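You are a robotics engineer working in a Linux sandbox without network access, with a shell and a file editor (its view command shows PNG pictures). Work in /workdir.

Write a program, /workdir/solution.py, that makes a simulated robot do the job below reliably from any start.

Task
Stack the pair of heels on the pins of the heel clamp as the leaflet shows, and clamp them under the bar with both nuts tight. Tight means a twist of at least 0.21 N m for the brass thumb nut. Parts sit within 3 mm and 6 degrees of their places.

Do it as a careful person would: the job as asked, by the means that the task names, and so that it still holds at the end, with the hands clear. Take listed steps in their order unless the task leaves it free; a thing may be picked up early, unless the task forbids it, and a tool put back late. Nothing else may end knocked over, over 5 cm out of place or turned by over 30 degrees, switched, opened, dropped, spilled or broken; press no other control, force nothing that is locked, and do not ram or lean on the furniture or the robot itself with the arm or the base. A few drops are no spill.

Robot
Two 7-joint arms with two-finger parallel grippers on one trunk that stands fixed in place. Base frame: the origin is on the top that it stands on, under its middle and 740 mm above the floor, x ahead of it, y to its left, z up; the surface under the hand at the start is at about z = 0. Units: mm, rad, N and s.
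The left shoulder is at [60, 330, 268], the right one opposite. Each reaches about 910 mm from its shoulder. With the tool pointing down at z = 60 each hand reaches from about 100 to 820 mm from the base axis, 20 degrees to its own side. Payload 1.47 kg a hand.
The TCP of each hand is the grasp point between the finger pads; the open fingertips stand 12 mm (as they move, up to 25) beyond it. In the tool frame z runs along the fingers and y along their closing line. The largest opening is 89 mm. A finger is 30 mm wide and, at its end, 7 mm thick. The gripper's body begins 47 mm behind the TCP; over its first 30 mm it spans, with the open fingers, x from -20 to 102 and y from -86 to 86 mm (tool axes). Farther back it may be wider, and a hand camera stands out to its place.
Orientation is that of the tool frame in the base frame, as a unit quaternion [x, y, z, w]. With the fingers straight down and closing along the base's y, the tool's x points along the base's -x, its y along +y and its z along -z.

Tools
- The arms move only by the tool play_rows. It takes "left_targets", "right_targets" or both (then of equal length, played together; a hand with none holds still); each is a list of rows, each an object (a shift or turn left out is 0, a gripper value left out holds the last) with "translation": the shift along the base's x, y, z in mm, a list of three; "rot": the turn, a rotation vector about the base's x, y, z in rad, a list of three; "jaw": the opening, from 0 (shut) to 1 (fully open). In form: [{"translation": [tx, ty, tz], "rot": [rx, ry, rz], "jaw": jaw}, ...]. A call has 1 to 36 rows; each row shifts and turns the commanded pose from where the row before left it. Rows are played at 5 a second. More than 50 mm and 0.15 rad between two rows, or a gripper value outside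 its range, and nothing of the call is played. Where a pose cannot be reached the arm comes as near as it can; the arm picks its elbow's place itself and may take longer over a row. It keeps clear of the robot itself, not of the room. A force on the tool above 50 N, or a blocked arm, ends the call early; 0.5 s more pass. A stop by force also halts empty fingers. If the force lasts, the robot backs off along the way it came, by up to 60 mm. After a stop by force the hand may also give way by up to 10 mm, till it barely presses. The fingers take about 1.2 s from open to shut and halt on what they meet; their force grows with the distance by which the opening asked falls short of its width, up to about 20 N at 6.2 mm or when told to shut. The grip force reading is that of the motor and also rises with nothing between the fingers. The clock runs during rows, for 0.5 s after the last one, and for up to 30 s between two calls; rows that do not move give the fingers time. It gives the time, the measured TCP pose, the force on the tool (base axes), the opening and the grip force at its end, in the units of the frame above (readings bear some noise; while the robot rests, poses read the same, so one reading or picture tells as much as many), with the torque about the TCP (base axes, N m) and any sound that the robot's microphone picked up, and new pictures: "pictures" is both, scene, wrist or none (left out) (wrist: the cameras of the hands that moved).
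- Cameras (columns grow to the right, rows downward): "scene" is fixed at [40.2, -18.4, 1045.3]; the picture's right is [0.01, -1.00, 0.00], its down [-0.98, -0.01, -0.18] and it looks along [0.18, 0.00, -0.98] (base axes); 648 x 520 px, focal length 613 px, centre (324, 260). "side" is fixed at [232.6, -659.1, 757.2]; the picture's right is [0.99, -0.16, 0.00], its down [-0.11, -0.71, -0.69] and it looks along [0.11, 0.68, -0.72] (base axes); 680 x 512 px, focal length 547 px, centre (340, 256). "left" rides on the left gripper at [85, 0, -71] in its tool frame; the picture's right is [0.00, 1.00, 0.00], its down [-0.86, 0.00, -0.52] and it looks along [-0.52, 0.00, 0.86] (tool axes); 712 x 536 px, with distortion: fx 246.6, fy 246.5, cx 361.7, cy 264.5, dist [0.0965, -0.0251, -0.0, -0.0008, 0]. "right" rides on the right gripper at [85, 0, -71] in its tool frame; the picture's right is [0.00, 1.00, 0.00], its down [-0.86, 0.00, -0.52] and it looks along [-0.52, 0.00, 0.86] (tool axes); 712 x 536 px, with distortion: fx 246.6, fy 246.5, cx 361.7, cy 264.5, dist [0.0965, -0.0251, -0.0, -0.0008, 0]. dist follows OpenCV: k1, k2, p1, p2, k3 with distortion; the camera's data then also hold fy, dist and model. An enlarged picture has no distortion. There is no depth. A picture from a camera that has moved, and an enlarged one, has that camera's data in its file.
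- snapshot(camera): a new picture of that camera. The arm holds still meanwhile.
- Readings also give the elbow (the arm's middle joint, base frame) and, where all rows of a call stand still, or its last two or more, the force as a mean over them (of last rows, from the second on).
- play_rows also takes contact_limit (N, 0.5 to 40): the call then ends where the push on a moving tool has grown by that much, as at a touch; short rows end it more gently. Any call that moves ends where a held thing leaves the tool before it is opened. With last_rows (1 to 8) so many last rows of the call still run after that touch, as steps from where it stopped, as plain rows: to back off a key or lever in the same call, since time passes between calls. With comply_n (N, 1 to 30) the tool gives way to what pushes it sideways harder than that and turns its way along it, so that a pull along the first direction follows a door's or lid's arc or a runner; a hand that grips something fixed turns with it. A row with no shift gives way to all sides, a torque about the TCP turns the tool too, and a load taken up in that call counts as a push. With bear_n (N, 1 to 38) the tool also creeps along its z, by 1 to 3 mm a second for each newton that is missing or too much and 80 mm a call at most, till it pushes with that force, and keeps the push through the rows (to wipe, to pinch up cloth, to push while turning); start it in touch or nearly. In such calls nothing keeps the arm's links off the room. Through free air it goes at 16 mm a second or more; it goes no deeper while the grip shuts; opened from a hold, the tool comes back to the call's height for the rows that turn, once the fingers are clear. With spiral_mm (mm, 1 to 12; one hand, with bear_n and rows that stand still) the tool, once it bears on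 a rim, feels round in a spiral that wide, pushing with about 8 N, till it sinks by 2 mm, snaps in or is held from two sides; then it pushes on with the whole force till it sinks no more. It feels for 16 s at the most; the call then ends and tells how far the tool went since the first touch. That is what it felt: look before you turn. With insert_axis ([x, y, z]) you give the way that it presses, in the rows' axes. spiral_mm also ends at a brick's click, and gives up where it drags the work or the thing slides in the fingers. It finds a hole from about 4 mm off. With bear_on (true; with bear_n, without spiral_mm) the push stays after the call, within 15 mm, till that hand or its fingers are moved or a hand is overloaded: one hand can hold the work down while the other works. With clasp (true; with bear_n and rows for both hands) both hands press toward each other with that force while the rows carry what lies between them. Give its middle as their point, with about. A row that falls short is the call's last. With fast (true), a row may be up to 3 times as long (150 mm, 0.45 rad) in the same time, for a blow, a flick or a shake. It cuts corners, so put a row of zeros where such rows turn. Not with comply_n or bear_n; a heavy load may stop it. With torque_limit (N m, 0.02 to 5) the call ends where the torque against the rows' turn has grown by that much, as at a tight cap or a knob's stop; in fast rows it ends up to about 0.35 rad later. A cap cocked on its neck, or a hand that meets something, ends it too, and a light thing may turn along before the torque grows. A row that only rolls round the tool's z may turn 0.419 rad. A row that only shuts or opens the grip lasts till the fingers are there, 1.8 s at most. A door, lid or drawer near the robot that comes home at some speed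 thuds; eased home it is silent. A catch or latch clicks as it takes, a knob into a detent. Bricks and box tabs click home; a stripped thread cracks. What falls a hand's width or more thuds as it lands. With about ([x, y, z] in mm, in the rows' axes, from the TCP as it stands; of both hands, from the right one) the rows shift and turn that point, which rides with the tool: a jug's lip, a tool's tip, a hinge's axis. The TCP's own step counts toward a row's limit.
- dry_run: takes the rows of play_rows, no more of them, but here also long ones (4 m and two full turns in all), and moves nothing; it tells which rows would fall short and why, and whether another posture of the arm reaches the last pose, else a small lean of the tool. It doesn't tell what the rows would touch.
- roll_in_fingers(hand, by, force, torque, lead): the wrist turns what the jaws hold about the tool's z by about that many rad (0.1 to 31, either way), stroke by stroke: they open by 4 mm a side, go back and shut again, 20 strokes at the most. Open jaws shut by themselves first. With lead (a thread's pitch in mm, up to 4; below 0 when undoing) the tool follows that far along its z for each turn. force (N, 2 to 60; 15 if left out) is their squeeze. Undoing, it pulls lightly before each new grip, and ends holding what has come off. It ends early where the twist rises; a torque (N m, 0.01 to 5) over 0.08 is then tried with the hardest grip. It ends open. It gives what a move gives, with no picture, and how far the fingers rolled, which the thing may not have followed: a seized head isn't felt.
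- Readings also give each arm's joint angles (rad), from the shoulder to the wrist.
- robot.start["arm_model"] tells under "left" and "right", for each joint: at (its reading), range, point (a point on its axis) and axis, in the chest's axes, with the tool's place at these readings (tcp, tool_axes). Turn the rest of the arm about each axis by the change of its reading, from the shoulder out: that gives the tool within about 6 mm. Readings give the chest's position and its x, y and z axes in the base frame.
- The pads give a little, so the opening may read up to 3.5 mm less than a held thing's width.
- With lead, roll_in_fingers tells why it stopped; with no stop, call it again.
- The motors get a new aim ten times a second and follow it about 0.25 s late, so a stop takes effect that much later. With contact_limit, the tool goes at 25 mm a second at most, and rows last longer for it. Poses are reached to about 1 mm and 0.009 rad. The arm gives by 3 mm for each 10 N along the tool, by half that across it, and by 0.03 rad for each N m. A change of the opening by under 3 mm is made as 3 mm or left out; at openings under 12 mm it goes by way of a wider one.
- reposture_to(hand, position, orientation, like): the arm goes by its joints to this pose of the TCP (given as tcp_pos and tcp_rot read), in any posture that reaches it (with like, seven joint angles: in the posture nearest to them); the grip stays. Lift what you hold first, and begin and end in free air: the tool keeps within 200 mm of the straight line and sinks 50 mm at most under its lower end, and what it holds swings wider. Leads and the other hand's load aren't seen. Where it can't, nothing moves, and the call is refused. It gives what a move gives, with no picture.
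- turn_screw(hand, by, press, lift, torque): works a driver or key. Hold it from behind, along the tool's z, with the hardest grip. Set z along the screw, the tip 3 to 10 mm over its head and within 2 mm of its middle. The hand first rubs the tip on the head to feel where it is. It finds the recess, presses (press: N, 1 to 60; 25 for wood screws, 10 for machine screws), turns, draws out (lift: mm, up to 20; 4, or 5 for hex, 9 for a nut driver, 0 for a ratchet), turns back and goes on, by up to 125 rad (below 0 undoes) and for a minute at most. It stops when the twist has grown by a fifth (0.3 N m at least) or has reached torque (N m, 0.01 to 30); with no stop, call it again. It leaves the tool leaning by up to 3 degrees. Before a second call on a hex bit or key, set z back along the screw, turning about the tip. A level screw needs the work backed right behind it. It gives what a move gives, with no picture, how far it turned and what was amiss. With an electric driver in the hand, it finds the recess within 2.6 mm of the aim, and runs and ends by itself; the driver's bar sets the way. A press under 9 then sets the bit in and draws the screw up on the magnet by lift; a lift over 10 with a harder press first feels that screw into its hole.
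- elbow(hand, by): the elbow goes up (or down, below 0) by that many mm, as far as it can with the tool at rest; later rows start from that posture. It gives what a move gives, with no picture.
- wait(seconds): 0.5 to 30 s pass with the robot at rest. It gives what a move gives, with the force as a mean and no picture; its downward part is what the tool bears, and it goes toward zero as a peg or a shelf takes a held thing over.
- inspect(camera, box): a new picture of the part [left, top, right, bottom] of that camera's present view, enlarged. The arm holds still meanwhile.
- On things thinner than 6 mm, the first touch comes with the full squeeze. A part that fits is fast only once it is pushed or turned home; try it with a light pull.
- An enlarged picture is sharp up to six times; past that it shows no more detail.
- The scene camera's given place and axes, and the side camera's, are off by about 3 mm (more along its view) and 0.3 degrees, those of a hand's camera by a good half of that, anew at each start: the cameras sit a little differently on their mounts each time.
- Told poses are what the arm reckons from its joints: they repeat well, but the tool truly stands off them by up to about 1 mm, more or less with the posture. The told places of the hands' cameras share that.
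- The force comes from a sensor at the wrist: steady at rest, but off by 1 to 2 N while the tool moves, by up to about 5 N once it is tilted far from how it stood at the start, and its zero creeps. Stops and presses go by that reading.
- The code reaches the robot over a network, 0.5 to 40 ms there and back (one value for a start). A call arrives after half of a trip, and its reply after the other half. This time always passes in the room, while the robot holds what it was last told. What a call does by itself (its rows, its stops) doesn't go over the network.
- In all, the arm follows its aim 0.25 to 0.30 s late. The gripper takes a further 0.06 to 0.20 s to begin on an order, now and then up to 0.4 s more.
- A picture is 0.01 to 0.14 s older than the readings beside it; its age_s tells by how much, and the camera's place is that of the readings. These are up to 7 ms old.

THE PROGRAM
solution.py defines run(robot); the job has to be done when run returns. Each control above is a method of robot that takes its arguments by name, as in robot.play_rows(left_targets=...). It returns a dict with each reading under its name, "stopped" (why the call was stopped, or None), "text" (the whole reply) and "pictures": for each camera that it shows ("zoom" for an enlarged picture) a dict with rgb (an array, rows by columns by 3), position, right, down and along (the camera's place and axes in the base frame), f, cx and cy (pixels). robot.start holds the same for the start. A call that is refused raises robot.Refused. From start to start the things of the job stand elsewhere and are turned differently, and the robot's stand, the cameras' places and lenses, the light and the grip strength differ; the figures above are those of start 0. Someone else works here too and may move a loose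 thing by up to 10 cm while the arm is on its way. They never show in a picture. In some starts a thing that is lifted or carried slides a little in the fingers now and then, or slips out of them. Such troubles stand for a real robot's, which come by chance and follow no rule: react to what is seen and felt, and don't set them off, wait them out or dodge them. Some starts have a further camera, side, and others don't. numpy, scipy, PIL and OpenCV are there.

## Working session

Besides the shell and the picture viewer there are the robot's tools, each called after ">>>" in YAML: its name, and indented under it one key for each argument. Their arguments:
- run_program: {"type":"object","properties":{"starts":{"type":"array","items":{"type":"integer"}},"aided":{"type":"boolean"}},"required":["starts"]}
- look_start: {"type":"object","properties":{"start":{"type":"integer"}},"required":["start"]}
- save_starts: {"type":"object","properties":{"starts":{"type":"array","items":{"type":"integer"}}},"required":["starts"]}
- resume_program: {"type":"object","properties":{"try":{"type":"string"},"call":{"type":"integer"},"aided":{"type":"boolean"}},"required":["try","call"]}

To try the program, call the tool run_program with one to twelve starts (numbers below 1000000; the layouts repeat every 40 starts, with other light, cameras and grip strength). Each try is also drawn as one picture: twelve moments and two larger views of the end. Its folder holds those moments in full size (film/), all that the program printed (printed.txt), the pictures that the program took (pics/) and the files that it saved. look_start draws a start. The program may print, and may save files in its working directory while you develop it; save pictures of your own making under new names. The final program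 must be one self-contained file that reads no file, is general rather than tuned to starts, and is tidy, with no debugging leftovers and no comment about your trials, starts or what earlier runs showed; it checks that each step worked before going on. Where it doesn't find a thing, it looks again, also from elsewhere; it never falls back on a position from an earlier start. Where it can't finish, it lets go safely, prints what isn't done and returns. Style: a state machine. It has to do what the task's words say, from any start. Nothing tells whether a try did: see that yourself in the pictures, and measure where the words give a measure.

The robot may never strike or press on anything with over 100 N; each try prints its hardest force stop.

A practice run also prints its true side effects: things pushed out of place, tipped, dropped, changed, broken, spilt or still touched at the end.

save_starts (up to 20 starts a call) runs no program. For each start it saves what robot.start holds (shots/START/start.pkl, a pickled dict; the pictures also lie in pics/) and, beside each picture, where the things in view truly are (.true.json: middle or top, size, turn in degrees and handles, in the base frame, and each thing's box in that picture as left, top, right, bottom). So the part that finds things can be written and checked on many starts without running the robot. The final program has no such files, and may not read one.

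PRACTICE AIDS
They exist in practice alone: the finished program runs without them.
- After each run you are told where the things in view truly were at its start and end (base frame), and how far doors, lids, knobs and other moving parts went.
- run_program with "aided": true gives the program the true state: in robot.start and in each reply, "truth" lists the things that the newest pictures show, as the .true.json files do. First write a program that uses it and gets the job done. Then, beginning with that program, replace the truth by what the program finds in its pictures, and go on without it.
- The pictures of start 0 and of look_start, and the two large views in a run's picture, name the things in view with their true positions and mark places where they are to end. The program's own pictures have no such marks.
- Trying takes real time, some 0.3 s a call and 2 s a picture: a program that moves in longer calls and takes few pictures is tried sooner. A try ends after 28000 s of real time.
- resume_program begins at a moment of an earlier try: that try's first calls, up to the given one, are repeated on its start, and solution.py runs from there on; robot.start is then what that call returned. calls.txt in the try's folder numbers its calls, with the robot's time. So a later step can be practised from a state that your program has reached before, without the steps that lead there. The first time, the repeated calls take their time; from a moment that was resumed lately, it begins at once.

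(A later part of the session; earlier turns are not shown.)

```bash
cd /workdir && cat src/d_vision.py src/e_things.py
```

```text
# --------------------------------------------------------------------------- vision

class Shape:
    """The edges of a thing and the solids that it fills, in its own frame."""

    def __init__(self, spacing=3.0):
        self.spacing = spacing
        self.solids = []
        self.edges = np.zeros((0, 4, 3))    # point, tangent and the normals of the two faces
        self.weights = np.zeros((0, 2))     # as a silhouette, and with both faces in view

    def line(self, start, end, one, two, weight=1.0, crease=0.4):
        start, end = np.array(start, float), np.array(end, float)
        count = max(1, int(round(norm(end - start) / self.spacing)))
        points = start + (end - start) * (np.arange(count)[:, None] + 0.5) / count
        rows = [(point, unit(end - start), one, two) for point in points]
        self.edges = np.concatenate([self.edges, rows])
        self.weights = np.concatenate([self.weights, [(weight, weight * crease)] * count])
        return self

    def marking(self, outline, height, facing=UP, weight=1.0):
        """A figure drawn on a face, or the mouth of a hole."""
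        for a, b in zip(outline, np.roll(outline, -1, 0)):
            self.line((*a, height), (*b, height), facing, facing, weight, 1.0)
        return self

    def prism(self, outline, bottom, top, weights=(1.0, 1.0, 1.0), core=None):
        """weights: of the lower rim, the upright edges and the upper rim; core: a convex outline within."""
        solid = Solid(outline, bottom, top)
        self.solids.append(solid if core is None else Solid(core, bottom, top))
        sides = solid.normals[:-2]
        for a, b, side, before in zip(outline, np.roll(outline, -1, 0), sides, np.roll(sides, 1, 0)):
            self.line((*a, bottom), (*b, bottom), side, -UP, weights[0])
            self.line((*a, bottom), (*a, top), side, before, weights[1], 0.0)
            self.line((*a, top), (*b, top), side, UP, weights[2])
        return self

    def placed_solids(self, frame):
        return [solid.placed(frame) for solid in self.solids]

    def corners(self, frame=np.eye(4)):
        return apply(frame, np.vstack([solid.corners for solid in self.solids]))

    def seen_edges(self, frame, eye, most=1000):
        """Points, tangents and weights of the edges that the thing shows to an eye."""
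        eye = apply(inverse(frame), eye)
        facing = np.einsum("nk,njk->nj", eye - self.edges[:, 0], self.edges[:, 2:]) > 0
        weights = np.where(facing.all(1), self.weights[:, 1], self.weights[:, 0]) * facing.any(1)
        kept = np.nonzero(weights)[0]
        kept = kept[np.linspace(0, len(kept) - 1, min(len(kept), most)).astype(int)]
        edges, weights = self.edges[kept], weights[kept]
        free = np.ones(len(edges), bool)
        for solid in self.solids if len(self.solids) > 1 else ():
            free &= ~solid.crossed(eye, edges[:, 0], -0.25)
        return apply(frame, edges[free, 0]), edges[free, 1] @ frame[:3, :3].T, weights[free]


class View:
    """A picture, the place of its camera and what stands in front of that camera."""

    def __init__(self, picture, shift=np.zeros(3), solids=(), capsules=None):
        self.levels = [np.asarray(picture["rgb"], np.float32)]
        for _ in range(4):
            self.levels.append(cv2.pyrDown(self.levels[-1]))
        self.levels[0] = cv2.GaussianBlur(self.levels[0], (0, 0), 0.7)
        self.size = np.array(self.levels[0].shape[1::-1])
        self.eye = np.array(picture["position"], float) + shift
        self.axes = np.array([picture["right"], picture["down"], picture["along"]], float)
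        self.focal = np.array([picture["f"], picture.get("fy", picture["f"])], float)
        self.centre = np.array([picture["cx"], picture["cy"]], float)
        self.distortion = picture.get("dist", (0.0,) * 5)
        self.solids, self.capsules = list(solids), capsules

    def project(self, points):
        """Pixel places of points; those behind the camera land far outside the picture."""
        local = (points - self.eye) @ self.axes.T
        x, y = np.moveaxis(local[..., :2] / np.maximum(local[..., 2:], 1.0), -1, 0)
        k1, k2, p1, p2, k3 = self.distortion
        r2 = np.minimum(x * x + y * y, 2.9)
        scale = 1 + r2 * (k1 + r2 * (k2 + r2 * k3))
        bent = np.stack([x * scale + 2 * p1 * x * y + p2 * (r2 + 2 * x * x),
                         y * scale + 2 * p2 * x * y + p1 * (r2 + 2 * y * y)], -1)
        return np.clip(self.centre + self.focal * bent, -1e4, 1e4)

    def frames(self, points, border=3):
        places = self.project(points)
        return ((places > border) & (places < self.size - border)).all(-1)

    def shows(self, points, solids=()):
        """Which points lie in the picture with nothing in front of them."""
        shown = self.frames(points)
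        for solid in self.solids + list(solids):
            shown &= ~solid.crossed(self.eye, points, 0.3)
        if self.capsules is not None:
            a, b, radii = self.capsules
            shown &= (segment_distance(self.eye, points[:, None], a, b) > radii).all(1)
        return shown

    def pixel_size(self, point):
        return max((point - self.eye) @ self.axes[2], 30.0) / self.focal[0]

    def colours(self, points, step=0.0):
        """The colours at a two-dimensional array of points, blurred to suit a step in mm."""
        pixels = step / self.pixel_size(points.reshape(-1, 3).mean(0))
        level = int(np.clip(np.log2(max(pixels, 1.0)) + 0.3, 0, len(self.levels) - 1))
        places = ((self.project(points) - 0.5) / 2 ** level).astype(np.float32)
        return cv2.remap(self.levels[level], places, None, cv2.INTER_LINEAR, borderMode=cv2.BORDER_REPLICATE)


def contrast_weight(contrast):
    """From 0 where the colour hardly changes to 1 at a plain edge."""
    return contrast ** 2 / (contrast ** 2 + 0.035 ** 2)


def edge_evidence(view, shape, frame, reach, solids):
    """For each edge point in view: its normal, and the offsets and strengths of the edges along that."""
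    points, tangents, weights = shape.seen_edges(frame, view.eye)
    whole = weights.sum()
    normals = np.cross(tangents, unit(points - view.eye))
    shown = view.shows(points, solids) & (norm(normals) > 0.2)
    points, tangents, normals, weights = points[shown], tangents[shown], unit(normals[shown]), weights[shown]
    if not len(points):
        return None
    step = max(reach / 7, 0.8 * view.pixel_size(frame[:3, 3]))
    offsets = step * np.arange(-9, 10)
    lines = points[:, None] + offsets[:, None] * normals[:, None]
    along = min(1.5 * step, 1.0)
    colours = np.mean([view.colours(lines + k * along * tangents[:, None], step) for k in (-1, 0, 1)], 0)
    slopes = norm(colours[:, 2:] - colours[:, :-2])
    before, here, after = slopes[:, :-2], slopes[:, 1:-1], slopes[:, 2:]
    peaks = (here > before) & (here >= after)
    places = offsets[2:-2] + step * np.where(peaks, (after - before) / (4 * here - 2 * after - 2 * before + 1e-6), 0)
    strengths = peaks * contrast_weight(here / (norm(colours[:, 2:-2]) + 60))
    strengths *= np.sqrt(here / (cv2.dilate(here, np.ones((1, 7))) + 1e-6))
    return points, normals, weights, places, strengths, np.full(len(points), step), weights.sum() / whole


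@dataclass
class Fit:
    frame: np.ndarray
    support: float = 0.0        # the share of the edges in view that the picture bears out
    seen: float = 0.0           # the share of the edges that is in view
    spread: np.ndarray = None   # how unsure the six freedoms are


def fit(shape, guess, views, spread, reach=4.0, solids=(), prior=None):
    """Move a shape from a guess onto the edges in the pictures.

    spread: how far it may well lie from the prior (the guess if none is given), along and about the base axes."""
    frame, prior = guess, guess if prior is None else prior
    stiffness = np.diag(np.array(spread, float) ** -2)
    finest = max(0.5, 1.6 * min(view.pixel_size(guess[:3, 3]) for view in views))
    for reach in np.geomspace(max(reach, finest), finest, 2 + int(1.5 * np.log2(max(reach / finest, 1)))):
        evidence = [found for found in (edge_evidence(view, shape, frame, reach, solids) for view in views) if found]
        if not evidence:
            return Fit(frame)
        *columns, seen = zip(*evidence)
        points, normals, weights, places, strengths, steps = (np.concatenate(column) for column in columns)
        levers = np.column_stack([normals, np.cross(points - frame[:3, 3], normals)])
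        strayed = np.r_[frame[:3, 3] - prior[:3, 3], rotation_vector(frame @ inverse(prior))]
        change = np.zeros(6)
        for width in np.linspace(0.55, 0.3, 4):
            widths = np.maximum(width * reach, steps)
            shares = strengths * np.exp(-0.5 * ((places - (levers @ change)[:, None]) / widths[:, None]) ** 2)
            total = shares.sum(1)
            aims = (shares * places).sum(1) / (total + 1e-9)
            trust = weights * total / (total + 0.2) / (2 * widths) ** 2
            information = levers.T * trust @ levers + stiffness
            change = np.linalg.solve(information, levers.T @ (trust * aims) - stiffness @ strayed)
        frame = shifted(turned(frame, change[3:], frame[:3, 3]), change[:3])
    support = weights @ shares.max(1) / weights.sum()
    return Fit(frame, support, max(seen), np.sqrt(np.diag(np.linalg.inv(information))))


def edge_maps(colours, count=12):
    """For each of some directions a map of how well each cell shows an edge with that normal."""
    gx, gy = (cv2.Sobel(colours, cv2.CV_32F, dx, 1 - dx, scale=0.25) for dx in (1, 0))
    xx, yy, xy = (gx * gx).sum(2), (gy * gy).sum(2), (gx * gy).sum(2)
    size = np.sqrt(xx + yy)
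    ridge = (size / (cv2.dilate(size, np.ones((3, 3))) + 1e-6)) ** 2
    scale = ridge * contrast_weight(0.6 * size / (norm(colours) + 60)) / (xx + yy + 1e-6)
    doubled = np.arange(count)[:, None, None] * 2 * np.pi / count
    return (scale * (np.cos(doubled) * (xx - yy) + np.sin(doubled) * 2 * xy)).astype(np.float32)


def search(view, shape, rests, centre, radius, cell, tint=None, variants=1):
    """Slide a shape, in each of its resting poses, over a level square about a centre.

    tint tells which colours the thing may have.  Gives (score, pose) for the best places, with a
    number of variants of the pose for each."""
    height = np.mean([shape.corners(rest)[:, 2].min() for rest in rests[:3]]) + 8.0
    count = int(radius / cell)

    def level_grid(cells):
        steps = np.arange(-cells, cells + 1) * cell
        return np.dstack([*np.meshgrid(centre[0] + steps, centre[1] + steps), np.full((len(steps),) * 2, height)])

    grid = level_grid(count)
    allowed = view.frames(grid).astype(np.float32)
    if tint is not None:
        matches = tint(view.colours(grid, cell)).astype(np.float32)
        allowed *= np.clip(2.5 * cv2.blur(matches, (max(int(16 / cell), 1),) * 2), 0, 1)
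    if allowed.max() < 0.9:
        return []
    outlines = []
    for rest in rests:
        points, tangents, weights = shape.seen_edges(shifted(rest, (*centre[:2], 0)), view.eye, 100)
        rays = points - view.eye
        flat = view.eye + rays * ((height - view.eye[2]) / rays[:, 2:])
        normals = np.cross(tangents, rays)
        outlines.append(((flat[:, :2] - centre[:2]) / cell, np.arctan2(normals[:, 1], normals[:, 0]), weights))
    half = int(min(max(np.abs(cells).max() for cells, _, _ in outlines), 150)) + 1
    ground = level_grid(count + half)
    maps = edge_maps(view.colours(ground, cell)) * view.frames(ground)
    windows = np.lib.stride_tricks.sliding_window_view(maps, grid.shape[:2], axis=(1, 2))
    scores = []
    for cells, angles, weights in outlines:
        columns, rows = np.clip(np.rint(cells).astype(int) + half, 0, 2 * half).T
        shares = windows[np.rint(angles * len(maps) / np.pi).astype(int) % len(maps), rows, columns]
        scores.append(np.tensordot((weights / weights.sum()).astype(np.float32), shares, 1) * allowed)
    scores = np.array(scores)
    best = scores.max(0)
    found = []
    for row, column in zip(*np.nonzero((best == cv2.dilate(best, np.ones((int(24 / cell),) * 2))) & (best > 0.15))):
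        near = np.s_[max(row - 3, 0):row + 4, max(column - 3, 0):column + 4]
        near_scores = scores[:, *near].reshape(len(rests), -1)
        for k in np.argsort(-near_scores.max(1))[:variants]:
            x, y, _ = grid[near].reshape(-1, 3)[near_scores[k].argmax()]
            found.append((near_scores[k].max(), shifted(rests[k], (x, y, 0))))
    return sorted(found, key=lambda item: -item[0])


# --------------------------------------------------------------------------- the things

LAYER = 8.0
PLATE_TOP, PIN_TOP, POST_TOP, STUD_TOP = 10.0, 37.8, 42.0, 65.0
STATION_X, PIN_X, STUD_X = 44.0, 11.0, 105.0
BAR_HEIGHT, BAR_WIDTH = 10.0, 24.0
NUT_HEIGHT, HUB_HEIGHT, WHEEL_RADIUS, HUB_RADIUS = 17.0, 6.0, 14.63, 9.0
HEEL_BREAST = -24.0


def heel_outline(half_width):
    """A heel from above, about the point between its holes: the round back toward +y."""
    angles = np.linspace(0, np.pi, 25)
    back = np.column_stack([half_width * np.cos(angles), (half_width + 2) * np.sin(angles)])
    corner = np.array([(0, 2), (0.6, 0.6), (2, 0)]) + (0.88 - half_width, HEEL_BREAST)
    return np.vstack([back, corner, corner[::-1] * (-1, 1)])


def lift_shape(half_width):
    shape = Shape().prism(heel_outline(half_width), 0, LAYER)
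    for side in (1, -1):
        shape.marking(circle(3.0, (side * PIN_X, 0), 12), LAYER)
    return shape


def tip_shape():
    return Shape().prism(heel_outline(21.5), 0, LAYER - 1)


def bar_shape():
    end = np.array([(118, -12), (120, -10), (120, 10), (118, 12)], float)
    shape = Shape(5.0).prism(np.vstack([end, -end]), 0, BAR_HEIGHT)
    for side in (1, -1):
        shape.marking(circle(4.75, (side * STUD_X, 0), 16), BAR_HEIGHT)
    return shape


def nut_shape():
    star = circle(1.0) * np.tile([WHEEL_RADIUS, 13.47], 12)[:, None]
    shape = Shape().prism(star, HUB_HEIGHT, NUT_HEIGHT, (1.0, 0.5, 1.0), core=circle(13.7))
    shape.prism(circle(HUB_RADIUS), 0, HUB_HEIGHT, (1.0, 1.0, 0.3))
    return shape.marking(circle(4.33, count=16), NUT_HEIGHT).marking(circle(4.33, count=16), 0, -UP)


def clamp_shape():
    shape = Shape(5.0).prism(rectangle(-124.7, 124.7, -44.7, 44.7), 1, PLATE_TOP - 1, (0.2, 0.2, 0.4))
    for side in (1, -1):
        shape.marking(heel_outline(31.0) + (side * STATION_X, 0), PLATE_TOP)
        shape.prism(circle(9.0, (side * STUD_X, 0)), PLATE_TOP, POST_TOP, (0.0, 0.5, 1.0))
        shape.prism(circle(4.0, (side * STUD_X, 0)), POST_TOP, STUD_TOP - 1, (0.0, 0.6, 0.0))
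        for pin in (side * STATION_X + PIN_X, side * STATION_X - PIN_X):
            shape.prism(circle(2.5, (pin, 0)), PLATE_TOP, PIN_TOP - 1.5, (0.0, 0.7, 0.0))
            shape.marking(circle(1.35, (pin, 0), 6), PIN_TOP, weight=0.7)
    return shape


def board_shape(length, width):
    return Shape(6.0).prism(rectangle(-length / 2, length / 2, -width / 2, width / 2), 0, LAYER)


def fingertip_shape():
    """The outline that the open fingertips show to the hand's camera, in the tool frame."""
    shape, face = Shape(1.7), (1.0, 0.0, 0.0)
    for side in (1, -1):
        for start, end in (((15.5, 51.7, 8.7), (15.5, 51.7, -0.3)), ((14.75, 47.5, 11.23), (14.75, 50.8, 11.23)),
                           ((-10.5, 44.5, 11.03), (11.5, 44.5, 11.03)), ((-14.5, 44.5, 8), (-14.5, 44.5, -16))):
            shape.line(np.multiply(start, (1, side, 1)), np.multiply(end, (1, side, 1)), face, face, 1.0, 1.0)
    return shape


def tint(warmth, yellowness, red):
    """A test for colours by their ranges of log(red / green), log(green / blue) and red."""
    def test(colours):
        r, g, b = np.moveaxis(colours + 4.0, -1, 0)
        measures = zip((np.log(r / g), np.log(g / b), r), (warmth, yellowness, red))
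        return np.all([(low < measure) & (measure < high) for measure, (low, high) in measures], 0)
    return test


def brass_tint(colours):
    return tint((0.0, 0.6), (0.68, 9), (45, 999))(colours) | tint((-0.05, 0.2), (-0.1, 9), (245, 999))(colours)


def level_rests(height, period, count):
    return [flat_pose(0, 0, height, yaw) for yaw in np.arange(count) * period / count]


def tumbled_rests(shape, height, tilts, count):
    """Poses of a shape tipped toward every side, with its lowest point at a height and its middle over the origin."""
    rests = []
    for tilt, heading in itertools.product(tilts, np.arange(count) * 2 * np.pi / count):
        rest = pose(matrix=rotation(UP * heading) @ rotation((0, tilt, 0)))
        corners = shape.corners(rest)
        rests.append(shifted(rest, (*-corners.mean(0)[:2], height - corners[:, 2].min())))
    return rests


@dataclass(eq=False)
class Kind:
    """A kind of thing: how it looks, how it may lie and how many there are."""
    name: str
    shape: Shape
    tint: object
    rests: list
    count: int = 2
    cell: float = 1.6

    def __post_init__(self):
        corners = self.shape.corners()
        self.low, self.high = corners.min(0), corners.max(0)
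        self.middle = (self.low + self.high) / 2
        self.radius = norm(corners - self.middle).max()


HEEL_RESTS = level_rests(5.0, 2 * np.pi, 48)
WIDE = Kind("wide lift", lift_shape(29.0), tint((0.04, 0.38), (0.12, 0.56), (85, 999)), HEEL_RESTS)
MEDIUM = Kind("medium lift", lift_shape(26.5), tint((0.55, 1.3), (-0.1, 0.45), (45, 999)), HEEL_RESTS)
NARROW = Kind("narrow lift", lift_shape(24.0), tint((0.25, 0.62), (0.1, 0.6), (45, 190)), HEEL_RESTS)
TIP = Kind("rubber tip", tip_shape(), tint((-0.12, 0.28), (-0.18, 0.24), (0, 90)), HEEL_RESTS)
BAR = Kind("bar", bar_shape(), tint((-0.1, 0.22), (-0.14, 0.23), (60, 999)), level_rests(5.0, np.pi, 90), 1, 2.2)
NUT = Kind("thumb nut", nut_shape(), brass_tint,
           level_rests(5.0, np.pi / 6, 3) + tumbled_rests(nut_shape(), 5.0, (0.8, np.pi / 2), 16), cell=1.1)
CLAMP = Kind("clamp", clamp_shape(), tint((-0.6, 0.03), (-0.1, 0.5), (20, 200)), level_rests(0.0, 2 * np.pi, 120), 1, 2.4)
BOARDS = tuple(Kind("board", board_shape(*size), None, level_rests(0.0, np.pi, 90), 1, 3.5)
               for size in ((250, 180), (260, 150)))
PARTS = (WIDE, MEDIUM, NARROW, TIP, BAR, NUT)
FINGERTIPS = fingertip_shape()

# The leaflet leans on its stand; its frame lies under the middle of the sheet's lower edge.
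LEAFLET_HALF_WIDTH, LEAFLET_DEPTH, LEAFLET_HEIGHT = 210.0, 150.0, 265.0


def leaflet_solid(x, y, half_width=LEAFLET_HALF_WIDTH):
    profile = [(0, 0), (LEAFLET_DEPTH + 45, 0), (LEAFLET_DEPTH + 45, LEAFLET_HEIGHT), (LEAFLET_DEPTH, LEAFLET_HEIGHT)]
    return Solid(profile, -half_width, half_width, pose((x, y, 0), rotation((np.pi / 2, 0, 0))))


def find_leaflet(views):
    """Where the leaflet's lower edge is, from the step from white to darker all round its sheet."""
    slope = unit(np.array([LEAFLET_DEPTH, 0, LEAFLET_HEIGHT]))
    across = np.array([0.0, 1.0, 0.0])
    rim = [(y * across + 2 * slope, slope) for y in np.linspace(-200, 200, 14)]
    rim += [(side * LEAFLET_HALF_WIDTH * across + up * slope, -side * across)
            for side in (1, -1) for up in np.linspace(10, 200, 10)]
    points, inward = np.moveaxis(np.array(rim), 1, 0)
    places = np.array(list(itertools.product(np.arange(300, 580, 4.0), np.arange(-600, 500, 5.0), [0.0])))
    votes = np.zeros(len(places))
    for view in views:
        inner, outer = (places[:, None] + points + 5 * way * inward for way in (1, -1))
        light, dark = (view.colours(side, 2.0) + 10 for side in (inner, outer))
        white = (light[..., 2] > 0.68 * light.max(-1)) & (light[..., 2] > 100)
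        step = np.clip(np.log(light[..., 2] / dark[..., 2]), -0.3, 0.3) / 0.3
        votes += ((np.where(white, step, -0.3) - 0.1) * view.frames(inner) * view.frames(outer)).sum(1)
    return (places[votes.argmax(), :2], votes.max()) if votes.max() > 5 else None
```

```bash
cd /workdir && cat src/f_arms.py src/g_find.py src/h_grips.py
```

```text
# --------------------------------------------------------------------------- the robot

class Setback(Exception):
    """A step did not go as it should have."""


# Upper arm upright, forearm raised, and the shoulder's bulge turned to the back.
PARKED = np.array([1.2, 0.0, -1.25, 1.3, 0.0, 2.35, 0.0])


def pointing_down(position, heading=0.0, lean=0.0):
    """A tool pose with the camera toward a heading, leaning about the fingers' closing line."""
    return pose(position, rotation(UP * heading) @ np.diag([1.0, -1.0, -1.0]) @ rotation((0, lean, 0)))


class Arms:
    """The robot's controls and cameras in terms of poses."""

    def __init__(self, robot):
        self.robot = robot
        self.readings = dict(robot.start)
        self.room = Room()
        self.room.take_in(np.vstack(arm_capsules("left", self.joints("left"))), 60.0)
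        self.loads = {hand: None for hand in HANDS}
        self.camera_shifts = {hand: np.zeros(3) for hand in HANDS}
        self.mounts = {hand: (View(robot.start["pictures"][hand]), self.tool(hand)) for hand in HANDS}

    def call(self, control, **arguments):
        try:
            reply = getattr(self.robot, control)(**arguments)
        except self.robot.Refused as refusal:
            raise Setback(f"{control} was refused: {refusal}") from refusal
        self.readings.update(reply)
        return reply

    def tool(self, hand):
        return pose(self.readings[hand + "_tcp_pos"], Rotation.from_quat(self.readings[hand + "_tcp_rot"]).as_matrix())

    def joints(self, hand):
        return np.array(self.readings[hand + "_joint angles"], float)

    def opening(self, hand):
        return float(self.readings[hand + "_opening"])

    def force(self, hand):
        return np.array(self.readings[hand + "_wrist_force"], float)

    def play(self, hand, poses, opening=None, **limits):
        """Run the tool through poses, one a row.  Gives why it stopped early, or None."""
        rows = []
        for one, two in zip([self.tool(hand)] + poses, poses):
            rows.append({"translation": (two[:3, 3] - one[:3, 3]).tolist(),
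                         "rot": rotation_vector(two @ inverse(one)).tolist()})
            if opening is not None:
                rows[-1]["jaw"] = float(np.clip(opening / FULL_OPENING, 0, 1))
        for first in range(0, len(rows), 36):
            stopped = self.call("play_rows", **{hand + "_targets": rows[first:first + 36]}, **limits)["stopped"]
            if stopped:
                return stopped
        return None

    def move(self, hand, target, step=30.0, about=np.zeros(3), opening=None):
        """Go straight through free air."""
        stopped = self.play(hand, between(self.tool(hand), target, step, 0.13, about), opening)
        if stopped or apart(self.tool(hand), target)[0] > 4:
            raise Setback(f"the {hand} hand did not get where it should ({stopped})")

    def grip(self, hand, opening):
        self.play(hand, [self.tool(hand)], opening)

    def planner(self, hand, other_joints=PARKED):
        return Planner(hand, self.room, other_joints, self.loads[hand])

    def is_parked(self, hand):
        return np.abs(self.joints(hand) - PARKED).max() < 0.15

    def rise(self, hand):
        """Lift the hand and its load straight up to the height at which they may travel."""
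        points = finger_points(self.opening(hand))
        if self.loads[hand] is not None:
            points = np.vstack([points, self.loads[hand]])
        lacking = self.room.travel_height + 10 - apply(self.tool(hand), points)[:, 2].min()
        if lacking > 5:
            self.move(hand, shifted(self.tool(hand), UP * lacking), 20.0)

    def travel(self, hand, goal):
        """Take an arm to a posture by a clear route."""
        self.rise(hand)
        planner = self.planner(hand, self.joints(OTHER[hand]))
        route = planner.route(self.joints(hand), goal)
        if route is None:
            raise Setback(f"there is no clear way for the {hand} arm")
        for posture in route:
            for leg in planner.legs(self.joints(hand), posture):
                tool = tool_pose(hand, leg)
                reply = self.call("reposture_to", hand=hand, position=tool[:3, 3].tolist(), like=leg.tolist(),
                                  orientation=Rotation.from_matrix(tool[:3, :3]).as_quat().tolist())
                if reply["stopped"] or apart(self.tool(hand), tool)[0] > 8:
                    raise Setback(f"the {hand} arm was stopped on its way ({reply['stopped']})")

    def park(self, hand):
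        if not self.is_parked(hand):
            self.travel(hand, PARKED)

    def go(self, hand, posture):
        """Send one arm to work, with the other out of its way."""
        self.park(OTHER[hand])
        self.travel(hand, posture)

    def viewed(self, camera, picture):
        """A picture just taken, with the robot and the room as what may hide things in it."""
        a, b, radii = [TRUNK_A[:3]], [TRUNK_B[:3]], [TRUNK_R[:3]]
        for hand in HANDS:
            kept = CAPSULE_LINK < (5 if hand == camera else 8)
            for column, values in zip((a, b, radii), (*arm_capsules(hand, self.joints(hand)), CAPSULE_R)):
                column.append(values[kept])
        shift, solids = np.zeros(3), list(self.room.solids)
        if camera in HANDS:
            tool = self.tool(camera)
            shift = tool[:3, :3] @ self.camera_shifts[camera]
            solids += [solid.placed(tool) for solid in finger_solids(self.opening(camera))]
        return View(picture, shift, solids, [np.concatenate(column) for column in (a, b, radii)])

    def snapshot(self, camera):
        return self.viewed(camera, self.call("snapshot", camera=camera)["pictures"][camera])

    def look(self, hand, points):
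        """An enlarged picture of some points from a hand's camera."""
        lens, tool = self.mounts[hand]
        places = np.clip(lens.project(apply(tool @ inverse(self.tool(hand)), points)), 0, lens.size)
        low, high = places.min(0), places.max(0)
        size = lens.size * np.clip(((high - low + 10) / lens.size).max(), 1 / 6, 1)
        corner = np.clip((low + high - size) / 2, 0, lens.size - size)
        box = [int(value) for value in (*corner, *(corner + size))]
        return self.viewed(hand, self.call("inspect", camera=hand, box=box)["pictures"]["zoom"])

    def calibrate(self, hand):
        """Find how a hand's camera sits on its mount, from where it sees the open fingertips."""
        if self.opening(hand) < FULL_OPENING - 1:
            self.grip(hand, FULL_OPENING)
        tool = self.tool(hand)
        view = self.look(hand, apply(tool, FINGERTIPS.edges[:, 0] * 1.15))
        view.solids = []
        found = fit(FINGERTIPS, tool, [view], (2.5, 2.5, 2.5, 0.002, 0.002, 0.003), 5.0)
        if found.support > 0.7:
            self.camera_shifts[hand] -= apply(inverse(tool), found.frame[:3, 3])
        return found.support > 0.7


# --------------------------------------------------------------------------- finding things

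@dataclass(eq=False)
class Sighting:
    kind: Kind
    frame: np.ndarray
    score: float

    @property
    def middle(self):
        return apply(self.frame, self.kind.middle)

    def solids(self):
        return self.kind.shape.placed_solids(self.frame)


def tint_share(view, kind, frame, solids=()):
    """The share of a thing's face that has its kind's colour."""
    points = kind.middle + (kind.high - kind.low) * 0.28 * np.random.default_rng(0).uniform(-1, 1, (40, 3))
    points = apply(frame, points)
    shown = view.shows(points, solids)
    return kind.tint(view.colours(points[None, shown])).mean() if shown.sum() >= 10 else 0.0


def sightings_near(view, kind, centre, radius, solids=(), rests=None, variants=1):
    """The things of a kind that a picture seems to show about a place, the likeliest first."""
    found = []
    cell = max(kind.cell, view.pixel_size(np.r_[centre[:2], 0]))
    guesses = search(view, kind.shape, rests or kind.rests, centre, radius, cell, kind.tint, variants)
    lean = 0.002 if kind in (CLAMP, *BOARDS) else 0.03 if kind is BAR else 0.12
    for score, guess in guesses[:4 * variants]:
        if score < 0.55 * guesses[0][0] or (kind in PARTS and tint_share(view, kind, guess, solids) < 0.4):
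            continue
        result = fit(kind.shape, guess, [view], (6, 6, 1.5 if lean < 0.01 else 5, lean, lean, 0.2), 2.5 * cell, solids)
        found.append(Sighting(kind, result.frame, result.support * min(1.0, 0.35 + result.seen)))
    return distinct(found)


def distinct(sightings):
    """The sightings by their scores, without those that a better one accounts for."""
    kept = []
    for one in sorted(sightings, key=lambda sighting: -sighting.score):
        if all(norm((one.middle - two.middle)[:2]) > min(one.kind.radius, two.kind.radius) for two in kept):
            kept.append(one)
    return kept


def sightings_in(view, kind, low, high, solids=()):
    """The things of a kind that a picture seems to show in a part of the bench."""
    radius = 75.0 if kind.radius < 50 else 150.0
    counts = np.ceil((np.array(high) - low) / (2 * radius)).astype(int)
    tiles = itertools.product(*(a + (np.arange(n) + 0.5) * (b - a) / n for a, b, n in zip(low, high, counts)))
    return distinct([one for tile in tiles for one in sightings_near(view, kind, np.array(tile), radius, solids)])


# --------------------------------------------------------------------------- grips

TIP_GAP = 1.5           # the fingertips stay this far above what a part lies on
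HOVER = 100.0           # from this far off a part is examined
NUT_GRIP_WIDTH = 2 * WHEEL_RADIUS * np.cos(np.pi / 12)
WHEEL_MIDDLE = np.array([0.0, 0.0, (HUB_HEIGHT + NUT_HEIGHT) / 2])
BODY_POINTS = np.vstack([box_points((-36, -55, -120), (36, 55, -46)), box_points((-70, -20, -118), (-60, 20, -78)),
                         box_points((70, -22, -95), (110, 22, -60))])


@dataclass
class Grip:
    held: np.ndarray    # the part's pose in the tool frame
    width: float
    cost: float

    def tool(self, frame):
        """The tool's pose with the part at a pose."""
        return frame @ inverse(self.held)


def grip_at(middle, heading, lean, slide, width, cost, up=UP, floor=0.0):
    """A grip about a point of a part, as deep as it may be without going below a floor along up."""
    tool = pointing_down(middle, heading, lean) @ pose((slide, 0, 0))
    height = (apply(tool, finger_points(width)) @ up).min() - floor
    return Grip(inverse(tool @ pose((0, 0, (TIP_GAP - height) / (tool[:3, 2] @ up)))), width, cost)


def upright_grips(kind, floor=0.0):
    """The grips on a part that lies the right way up, the best first."""
    if kind is NUT:
        lines = [(WHEEL_MIDDLE, heading, NUT_GRIP_WIDTH, 0.0) for heading in (np.arange(12) + 0.5) * np.pi / 6]
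    elif kind is BAR:
        lines = [((side * off, 0, BAR_HEIGHT / 2), heading, BAR_WIDTH, cost) for heading, side in ((0, 1), (np.pi, -1))
                 for off, cost in ((8, 0.0), (25, 1.5), (-15, 2.0))]
    else:
        length, width = (kind.high - kind.low)[1::-1]
        lines = [((0, kind.middle[1], LAYER / 2), heading, length, 0.0) for heading in (0, np.pi)]
        lines += [((0, -2, LAYER / 2), heading, width, 0.7) for heading in (np.pi / 2, -np.pi / 2)]
    if kind is NUT:
        stances = [(0, 0, 0.0)] + [(way * lean, way * slide, cost) for way in (1, -1)
                                   for lean, slide, cost in ((0.2, 0, 1.2), (0.35, 2, 2.2), (0.5, 4, 3.5))]
    else:
        stances = [(0, 0, 0.0)] + [(way * lean, way * slide, cost) for way in (1, -1)
                                   for lean, slide, cost in ((0, 7, 0.9), (0.17, 5, 1.5), (0.35, 7, 3.0))]
    grips = [grip_at(middle, heading, lean, slide, width, cost + more, floor=floor)
             for middle, heading, width, cost in lines for lean, slide, more in stances]
    return sorted(grips, key=lambda grip: grip.cost)


def righting_grips(frame):
    """The grips on a nut that has fallen over: across its wheel, with the closing line level."""
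    up, tilt = frame[2, :3], tilt_of(frame)
    heading = np.arctan2(up[1], up[0])
    floor = (NUT.shape.corners() @ up).min()
    return [grip_at(WHEEL_MIDDLE, heading + turn, -way * (tilt - share), 0, NUT_GRIP_WIDTH, 2 * share, up, floor)
            for share in (0.0, 0.25, 0.5, 0.75) if share < tilt for turn, way in ((0, 1), (np.pi, -1))]


def hand_is_clear(tool, openings, solids):
    """Whether the gripper has room at a pose, at each opening and on its last stretch there."""
    fingers = np.vstack([finger_points(opening) for opening in openings])
    fingers = apply(tool, np.vstack([fingers, fingers - 12 * UP]))
    body = apply(tool, BODY_POINTS)
    return (fingers[:, 2].min() > -0.5 and body[:, 2].min() > 15
            and all(solid.gap(fingers, 2.5).min() > -0.5 and solid.gap(body).min() > 8 for solid in solids))


def raised(tool, points, height):
    """The tool's pose straight above, with points of its frame at least at a height."""
    return shifted(tool, UP * max(height - apply(tool, points)[:, 2].min(), 20.0))


@dataclass
class Plan:
    """How a hand takes a part to a goal."""
    hand: str
    grip: Grip
    opening: float
    goal: np.ndarray
    pick: Run
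    place: Run
    cost: float


def load_points(kind, held):
    counts = np.ceil((kind.high - kind.low) / 60).astype(int) + 1
    return apply(held, list(itertools.product(*map(np.linspace, kind.low, kind.high, counts))))


def carrying_pose(room, kind, grip, tool):
    """The pose straight above a tool pose at which the hand and its part clear everything on the bench."""
    return raised(tool, np.vstack([finger_points(grip.width), load_points(kind, grip.held)]), room.travel_height + 12)


def plan_transfer(arms, part, grips, goals, solids, hands=HANDS):
    """The cheapest plan that takes a part by one of some grips to one of its goals, or None.

    goals(hand, grip) gives pairs of a cost and a pose of the part."""
    best, places = None, {}
    for grip, hand in itertools.product(sorted(grips, key=lambda grip: grip.cost), hands):
        cost = grip.cost + (0.0 if arms.is_parked(OTHER[hand]) else 0.6)
        if best is not None and cost + 0.7 > best.cost:
            continue
        tool = grip.tool(part.frame)
        margin = next((gap for gap in (14, 10, 7) if hand_is_clear(tool, (grip.width, grip.width + gap), solids)), None)
        if margin is None:
            continue
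        planner = Planner(hand, arms.room, PARKED)
        pick = planner.run([tool @ pose(-HOVER * UP), tool, carrying_pose(arms.room, part.kind, grip, tool)],
                           None if arms.is_parked(hand) else arms.joints(hand))
        if pick is None:
            continue
        cost += pick.cost + (14 - margin) / 6
        planner.load = load_points(part.kind, grip.held)
        for more, goal in goals(hand, grip):
            end = grip.tool(goal)
            if best is not None and cost + more > best.cost or not hand_is_clear(end, (grip.width, grip.width + 7), solids):
                continue
            key = (hand, *np.round(end[:3, 3]), *np.round(end[:3, :2], 2).ravel())
            if key not in places:
                places[key] = planner.run([carrying_pose(arms.room, part.kind, grip, end), end], pick.last)
            place = places[key]
            if place is not None and (best is None or cost + more + place.cost < best.cost):
                best = Plan(hand, grip, grip.width + margin, goal, pick, place, cost + more + place.cost)
    return best


@dataclass
class Stroke:
    """How a hand turns a nut: clockwise from a heading through an angle, leaning as its grip does."""
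    hand: str
    grip: Grip
    yaw: float
    angle: float
    cost: float


def plan_strokes(room, seat):
    """The best stroke of each hand for a nut on its way down to a seat, the best first."""
    step, count = np.pi / 12, 18
    strokes = []
    for hand in HANDS:
        planner, best = Planner(hand, room, PARKED), None
        for grip in upright_grips(NUT, floor=1.5):
            if abs(wrap(np.arctan2(*inverse(grip.held)[1::-1, 0]) - step)) > 0.1:
                continue
            if best is not None and best.cost < grip.cost + 1.5:
                break
            for yaw in np.arange(12) * 2 * step:
                tools = [grip.tool(flat_pose(*seat[:3, 3], yaw - k * step)) for k in range(count + 1)]
                costs, _, gaps = planner.runs([shifted(tools[0], UP * 60), shifted(tools[0], UP * 30)] + tools)
                for cost, row in zip(costs, gaps[:, 2:]):
                    reach = int((row >= LEAST_GAP + 2).sum()) - 1
                    if reach >= 2:
                        total = (grip.cost + cost + crowding(row[:reach + 1]) + 16 / np.maximum(np.arange(reach + 1), 0.1))
                        if best is None or total.min() < best.cost:
                            best = Stroke(hand, grip, yaw, total.argmin() * step, total.min())
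        strokes += [best] if best else []
    return sorted(strokes, key=lambda stroke: stroke.cost)
```

```bash
cd /workdir && for f in rec vis sv mont tw truth t5 t8 p1 dims; do echo "=== $f"; cat dev/$f.py; done; cat runs/009_start9/calls.txt | head -40; ls runs/009_start9 runs/009_start9/*/ | head -60
```

```text
=== rec


import pickle as _pk, time as _tm
np.set_printoptions(precision=2,suppress=True,linewidth=170)
_LOG=open('log.txt','w')
def P(*a): print(*a,file=_LOG,flush=True)
def show(f): return np.r_[f[:3,3],np.degrees(yaw_of(f)),np.degrees(tilt_of(f))]
_N=[0]
_viewed=Arms.viewed
def _rec(self,camera,picture):
    v=_viewed(self,camera,picture);_N[0]+=1;v.n=_N[0]
    pic=dict(picture);pic['rgb']=cv2.imencode('.png',pic['rgb'])[1]
    _pk.dump(dict(camera=camera,pic=pic,shift=v.eye-picture['position'],solids=[(s.outline,s.bottom,s.top,s.frame) for s in v.solids],capsules=v.capsules,tool=self.tool(camera) if camera in HANDS else None,opening=self.opening(camera) if camera in HANDS else None),open(f'v{v.n:03d}.pkl','wb'))
    return v
Arms.viewed=_rec
=== vis
import sys;sys.path.insert(0,'/workdir/dev')
from core import *
import pickle,time,glob
from truth import truth
from mont import mont
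np.set_printoptions(precision=2,suppress=True,linewidth=170)
def draw(view,shape,frame,im=None,col=(0,255,0),solids=(),scale=1):
    if im is None: im=cv2.resize(np.clip(view.levels[0],0,255).astype(np.uint8)[:,:,::-1].copy(),None,fx=scale,fy=scale,interpolation=cv2.INTER_CUBIC)
    p,t,w=shape.seen_edges(frame,view.eye); ok=view.shows(p,solids)
    for a,b,k in zip(view.project(p-t*.3),view.project(p+t*.3),ok):
        if a[0]>-1000 and b[0]>-1000: cv2.line(im,tuple(np.rint((a*scale-.5)*16).astype(int).tolist()),tuple(np.rint((b*scale-.5)*16).astype(int).tolist()),col if k else (0,0,255),1,cv2.LINE_AA,4)
    return im
def show(f): return np.r_[f[:3,3],np.degrees(yaw_of(f)),np.degrees(tilt_of(f))]
def load(p): return pickle.load(open(p,'rb'))
def getview(path):
    d=load(path);pic=d['pic'];pic['rgb']=cv2.imdecode(pic['rgb'],1)
    v=View(pic,d['shift'],[Solid(*s) for s in d['solids']],d['capsules']);v.tool=d['tool'];v.camera=d['camera'];v.opening=d['opening'];v.rgb=pic['rgb'];return v
=== sv
from vis import *
# usage: sv.py run cols n1 n2 ...
ims=[getview(f'runs/{sys.argv[1]}/v{int(n):03d}.pkl').rgb[:,:,::-1].copy() for n in sys.argv[3:]]
c=int(sys.argv[2]);w=min(712,1700//c)
for im,n in zip(ims,sys.argv[3:]):cv2.putText(im,n,(5,25),0,.9,(255,255,0),2)
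mont(ims,'view/a.png',c,w,w*3//4)
=== mont
import sys,cv2,numpy as np
def mont(files,out,cols=3,w=560,h=420):
    ims=[cv2.resize(cv2.imread(f) if isinstance(f,str) else f,(w,h),interpolation=cv2.INTER_AREA) for f in files]
    while len(ims)%cols: ims.append(np.zeros_like(ims[0]))
    cv2.imwrite(out,np.vstack([np.hstack(ims[i:i+cols]) for i in range(0,len(ims),cols)]))
if __name__=='__main__':
    mont(sys.argv[3:],sys.argv[1],int(sys.argv[2]))
=== tw
from vis import *
NAMES={'wide heel lift':WIDE,'medium heel lift':MEDIUM,'narrow heel lift':NARROW,'rubber heel tip':TIP,'clamp bar':BAR,'brass thumb nut':NUT,'heel clamp':CLAMP}
def world(s):
    out=[];extra=[]
    for t in truth(s):
        F=flat_pose(*t['centre'][:2],t['foot_top_z'][0],np.radians(t['yaw']))
        if t['name'] in NAMES:
            k=NAMES[t['name']];out.append((k,F@pose((*-k.middle[:2],0)),t))
        else: extra.append((t['name'],F,t))
    return out,extra
=== truth
import json,glob,numpy as np
def truth(s):
    out=[]
    for c in ['scene','side','left','right']:
        try: T=json.load(open(f'/workdir/shots/{s}/pics/000_{c}.true.json'))['things']
        except FileNotFoundError: continue
        for t in T:
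            if 'size' in t and not any(o['name']==t['name'] and o['centre']==t['centre'] for o in out): out.append(t)
    return out
if __name__=='__main__':
    sizes={}
    for s in range(40):
        T=truth(s)
        L=f'{s} n={len(T)} '
        for t in T:
            sizes.setdefault(t['name'],set()).add(tuple(t['size']))
            if t['name'] in('heel clamp','heel leaflet','clamp bar'): L+=f"{t['name'].split()[-1][:4]}{[int(x) for x in t['centre'][:2]]}@{int(t['yaw'])} "
        for t in T:
            if t['tilt']: L+=f"| {t['name'].split()[0]} {t['name'].split()[-1]} t{t['tilt']} z{t['foot_top_z']} "
        print(L)
    print(sizes)
=== t5
from tw import *
def evalrun(run,ns,verbose=True):
    s=int(run.split('start')[1])%40;W,X=world(s);ly=[t for n,F,t in X if 'leaf' in n][0]['centre'][1]
    for n,F,t in X:
        if 'board' in n:W.append((BOARDS[0 if 'lift' in n else 1],F@flat_pose(0,0,0,np.pi/2),t))
    views=[getview(f'runs/{run}/v{n:03d}.pkl') for n in ns];L=run
    for k in (CLAMP,*BOARDS,*PARTS):
        t0=time.time();S=distinct([x for v in views for x in sightings_in(v,k,(50,v.eye[1]-300),(500,v.eye[1]+300))])
        L+=f'\n {k.name:12s}{time.time()-t0:4.1f}s';hit=set()
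        for x in S[:k.count+2]:
            m=min(W,key=lambda w:norm(x.middle[:2]-w[2]['centre'][:2]));d=norm(x.middle[:2]-m[2]['centre'][:2])
            if m[0] is k and d<12:L+=f'  OK {x.score:.2f} d{d:.1f} z{x.middle[2]-m[2]["centre"][2]:.1f} a{np.degrees(wrap(yaw_of(x.frame)-yaw_of(m[1]),np.pi/6 if k is NUT else np.pi if k is BAR or k in BOARDS else 2*np.pi)):.0f} t{np.degrees(tilt_of(x.frame)):.0f}/{m[2]["tilt"]}'
            else:L+=f'  -- {x.score:.2f} '+(m[0].name if d<20 else str(x.middle[:2].round()))
    print(L)
if __name__=='__main__':
    evalrun('009_start9',(7,9,11));evalrun('009_start22',(7,9,11))
=== t8
from tw import *
class FA:
    def is_parked(s,h):return True
seats={WIDE:0,MEDIUM:1,NARROW:2,TIP:3}
for s in range(int(sys.argv[1]),40,2):
    W,X=world(s);A=FA();A.room=Room();t=[t for n,F,t in X if 'leaf' in n][0];A.room.solids=[leaflet_solid(t['centre'][0]-96.5,t['centre'][1])]
    A.room.take_in(np.array([F[:3,3] for k,F,t in W]),200)
    C=[F for k,F,t in W if k is CLAMP][0];L=f'{s}';t0=time.time()
    B=[x for n,F,t in X if 'board' in n for x in BOARDS[0 if 'lift' in n else 1].shape.placed_solids(F@flat_pose(0,0,0,np.pi/2))]
    stack=[];done=set()
    for kind in PARTS[:5]:
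        for side,(k,F,t) in zip((1,-1),[w for w in W if w[0] is kind]):
            if t['tilt']:F=shifted(F,UP*(8-F[2,3]))
            seat=C@(flat_pose(side*44,0,10+8*seats[k]) if k in seats else flat_pose(0,0,42));G=[(0,seat)]+([(0,seat@flat_pose(0,0,0,np.pi))] if k is BAR else [])
            done.add(id(t));sol=B+stack+[x for j,H,u in W if id(u) not in done for x in j.shape.placed_solids(H)]
            p=plan_transfer(A,Sighting(k,F,1),upright_grips(k),lambda h,g:G,sol);stack+=k.shape.placed_solids(seat)
            L+=' NONE' if p is None else f' {p.hand[0]}{p.grip.cost:.1f}/{p.cost:.1f}'
    L+=f' ({time.time()-t0:.0f}s)';t0=time.time()
    for side in(1,-1):
        st=plan_strokes(A.room,C@flat_pose(side*105,0,52));L+=' |'+','.join(f'{x.hand[0]}g{x.grip.cost} {np.degrees(x.angle):.0f} c{x.cost:.1f}' for x in st)
    print(L,f'({time.time()-t0:.0f}s)',flush=True)
=== p1
def run(robot):
    A=Arms(robot)
    place=find_leaflet([A.viewed(c,p) for c,p in robot.start['pictures'].items()])[0];A.room.solids=[leaflet_solid(*place)]
    for h in HANDS: P(h,A.calibrate(h),A.camera_shifts[h])
    for h,y in (('left',330),('left',0),('right',-330)):
        y+=place[1]
        if y<-60:h='right'
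        o=A.planner(h).posture_for([pointing_down((280,y,300))],A.joints(h))
        P(h,y,len(o),o and o[0])
        A.go(h,o[0][1]);P(A.readings['time_s'],A.joints(h),A.joints(OTHER[h]))
        A.look(h,box_points((60,y-230,0),(480,y+230,0)));A.snapshot(h)
    A.park(h);A.snapshot('scene')
    # small moves
    A.go(h,A.planner(h).posture_for([pointing_down((280,-200,200))],A.joints(h))[0][1])
    for d in ([0,0,-40],[.3,0,0],[.3,0,0],[0,1,0],[0,0,0],[0,0,.5],[20,0,0],[0,0,0],[0,0,-10],[0,-30,0],[0,0,0]):
        t=A.tool(h);A.play(h,between(t,shifted(t,d)));P(d,A.tool(h)[:3,3]-t[:3,3]-d,rotation_vector(A.tool(h)@inverse(t))*1000,A.readings['time_s'])
    P(A.readings['text'])
=== dims
from vis import *
def merge(G):
    s=Shape()
    for g in G.values(): s.edges=np.concatenate([s.edges,g.edges]);s.weights=np.concatenate([s.weights,g.weights])
    return s
def dimfit(groups,P0,fixed,views,frames,spread,its=4,block=lambda f:[],sig=2.,w0=.6,reach=1.0,share=None):
    p=dict(P0);free=[k for k in P0 if k not in fixed];F0=list(frames);share=share or list(range(len(views)));nf=len(frames)
    for it in range(its):
        base=groups(p);obs=[]
        for i,v in zip(share,views):
            for name,g in base.items():
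                e=edge_evidence(v,g,frames[i],reach,block(frames[i]))
                if e is None:continue
                pts,nr,w,pl,stg,stp,_=e;sh=stg*np.exp(-.5*(pl/(w0 if it<2 else w0*.66))**2);k=sh.argmax(1);ok=sh.max(1)>.2
                loc=apply(inverse(frames[i]),pts);idx=norm(loc[:,None]-g.edges[None,:,0]).argmin(1)
                if ok.any():obs.append((i,name,idx[ok],nr[ok],(pts+nr*pl[np.arange(len(k)),k][:,None])[ok]))
        dG={}
        for k in free:
            q=dict(p);q[k]+=1e-5;Gq=groups(q);dG[k]={n:(Gq[n].edges[:,0]-base[n].edges[:,0])/1e-5 for n in base}
        rows=[];r=[];lab=[]
        for i,name,idx,nr,tg in obs:
            P=apply(frames[i],base[name].edges[idx,0]);J=np.zeros((len(idx),len(free)+6*nf))
            for a,k in enumerate(free):J[:,a]=((dG[k][name][idx]@frames[i][:3,:3].T)*nr).sum(1)
            J[:,len(free)+6*i:][:,:6]=np.c_[nr,np.cross(P-frames[i][:3,3],nr)];rows.append(J);r.append(((tg-P)*nr).sum(1));lab+=[name]*len(idx)
        J=np.vstack(rows);r=np.concatenate(r);lab=np.array(lab);x=np.zeros(J.shape[1])
        pri=np.r_[np.full(len(free),1/sig**2),np.tile(np.array(spread,float)**-2,nf)]
        off=np.r_[[p[k]-P0[k] for k in free],np.concatenate([np.r_[f[:3,3]-g[:3,3],rotation_vector(f@inverse(g))] for f,g in zip(frames,F0)])]
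        for _ in range(10):
            e=r-J@x;w=1/(1+(e/(.15*w0))**2)/.15**2;x=np.linalg.solve(J.T*w@J+np.diag(pri),J.T@(w*r)-pri*off)
        for a,k in enumerate(free):p[k]+=x[a]
        frames=[shifted(turned(f,c[3:],f[:3,3]),c[:3]) for f,c in zip(frames,x[len(free):].reshape(-1,6))]
    print({k:round(float(v),2) for k,v in p.items()},{str(n):(int((lab==n).sum()),round(float(np.median(np.abs(e[lab==n]))),3)) for n in set(lab)})
    return p,frames
def heel_outline(a,b,flat=-24.,taper=1.,r=2.,n=24):
    t=np.linspace(0,np.pi,n+1);nose=np.c_[a*np.cos(t),b*np.sin(t)]
    w=a-taper;c=np.array([(-w,flat+r),(-w+.3*r,flat+.3*r),(-w+r,flat)])
    return np.vstack([nose,c,c[::-1]*[-1,1]])
if __name__=='__main__':
    T=truth(0);d='runs/005_start0/';ims=[]
    for i in(1,2,3,4,5,6,7,8,9,11):
        t=T[i];v=View(load(d+f'part{i}.pkl')[0]);n=t['name'];F=flat_pose(*t['centre'][:2],t['foot_top_z'][0]+1.2,np.radians(t['yaw']))
        if 'heel' in n:
            a={'wide':29,'medium':26.5,'narrow':24,'rubber':21.5}[n.split()[0]];P0=dict(a=a,b=a+2,f=-24,t=.9,hr=3,hx=11,hy=0);fixed=['hy']+(['hr','hx'] if 'tip' in n else [])
            F=F@pose((0,-(a+2-24)/2,0))
            def groups(p):
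                G={'o':Shape(3.).prism(heel_outline(p['a'],p['b'],p['f'],p['t']),0,8)}
                if 'lift' in n:G['h']=Shape().marking(circle(p['hr'],(p['hx'],0),16),8).marking(circle(p['hr'],(-p['hx'],0),16),8)
                return G
        elif 'bar' in n:
            P0=dict(L=120,W=12,hx=105,hr=4.5,c=2);fixed=['c']
            def groups(p):
                L,W,c=p['L'],p['W'],p['c'];o=np.array([(L-c,-W),(L,c-W),(L,W-c),(L-c,W)])
                return {'o':Shape(4.1).prism(np.vstack([o,-o]),0,10),'h':Shape().marking(circle(p['hr'],(p['hx'],0),16),10).marking(circle(p['hr'],(-p['hx'],0),16),10)}
        else:
            P0=dict(ro=14.65,ri=13.55,hr=4.35);fixed=[]
            def groups(p): return {'o':Shape(1.5).marking(circle(1,count=24)*np.tile([p['ro'],p['ri']],12)[:,None],17),'h':Shape().marking(circle(p['hr'],count=24),17)}
        f=fit(merge(groups(P0)),F,[v],(3,3,1,.005,.005,.1),4)
        print(n,t['centre'],t['yaw'],show(f.frame),round(f.support,2))
        f.frame[2,3]=F[2,3]
        f=fit(merge(groups(P0)),f.frame,[v],(3,3,.01,.005,.005,.1),2)
        p,fr=dimfit(groups,P0,fixed,[v],[f.frame],(3,3,.01,.005,.005,.1))
        ims.append(draw(v,merge(groups(p)),fr[0]))
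    mont(ims[::2]+ims[-1:],'view/a.png',3,590,446)
1 3.0 s inspect
2 3.1 s inspect
3 6.8 s reposture_to
4 11.3 s reposture_to
5 11.3 s inspect
6 11.4 s snapshot
7 13.7 s reposture_to
8 15.9 s reposture_to
9 15.9 s inspect
10 16.0 s snapshot
11 17.1 s reposture_to
12 19.9 s reposture_to
13 19.9 s inspect
14 20.0 s snapshot
15 23.9 s reposture_to
16 23.9 s snapshot
17 25.0 s reposture_to
18 27.4 s reposture_to
19 28.3 s play_rows
20 29.1 s play_rows
21 29.9 s play_rows
22 30.6 s play_rows
23 31.4 s play_rows
24 32.1 s play_rows
25 32.9 s play_rows
26 33.7 s play_rows
27 34.6 s play_rows
28 35.5 s play_rows
29 36.3 s play_rows
runs/009_start9:
calls.txt
film
film.png
log.txt
pics
printed.txt
solution.py
v001.pkl
v002.pkl
v003.pkl
v004.pkl
v005.pkl
v006.pkl
v007.pkl
v008.pkl
v009.pkl
v010.pkl
v011.pkl
v012.pkl
v013.pkl

runs/009_start9/film/:
00_0s.png
01_7s.png
02_7s.png
03_14s.png
04_20s.png
05_20s.png
06_24s.png
07_24s.png
08_29s.png
09_35s.png
10_35s.png
11_36s.png

runs/009_start9/pics/:
000_left.json
000_left.png
000_right.json
000_right.png
000_scene.json
000_scene.png
000_side.json
000_side.png
001_zoom.json
001_zoom.png
002_zoom.json
002_zoom.png
006_zoom.json
006_zoom.png
007_left.json
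007_left.png
011_zoom.json
011_zoom.png
012_right.json
012_right.png
016_zoom.json
016_zoom.png
017_right.json
```

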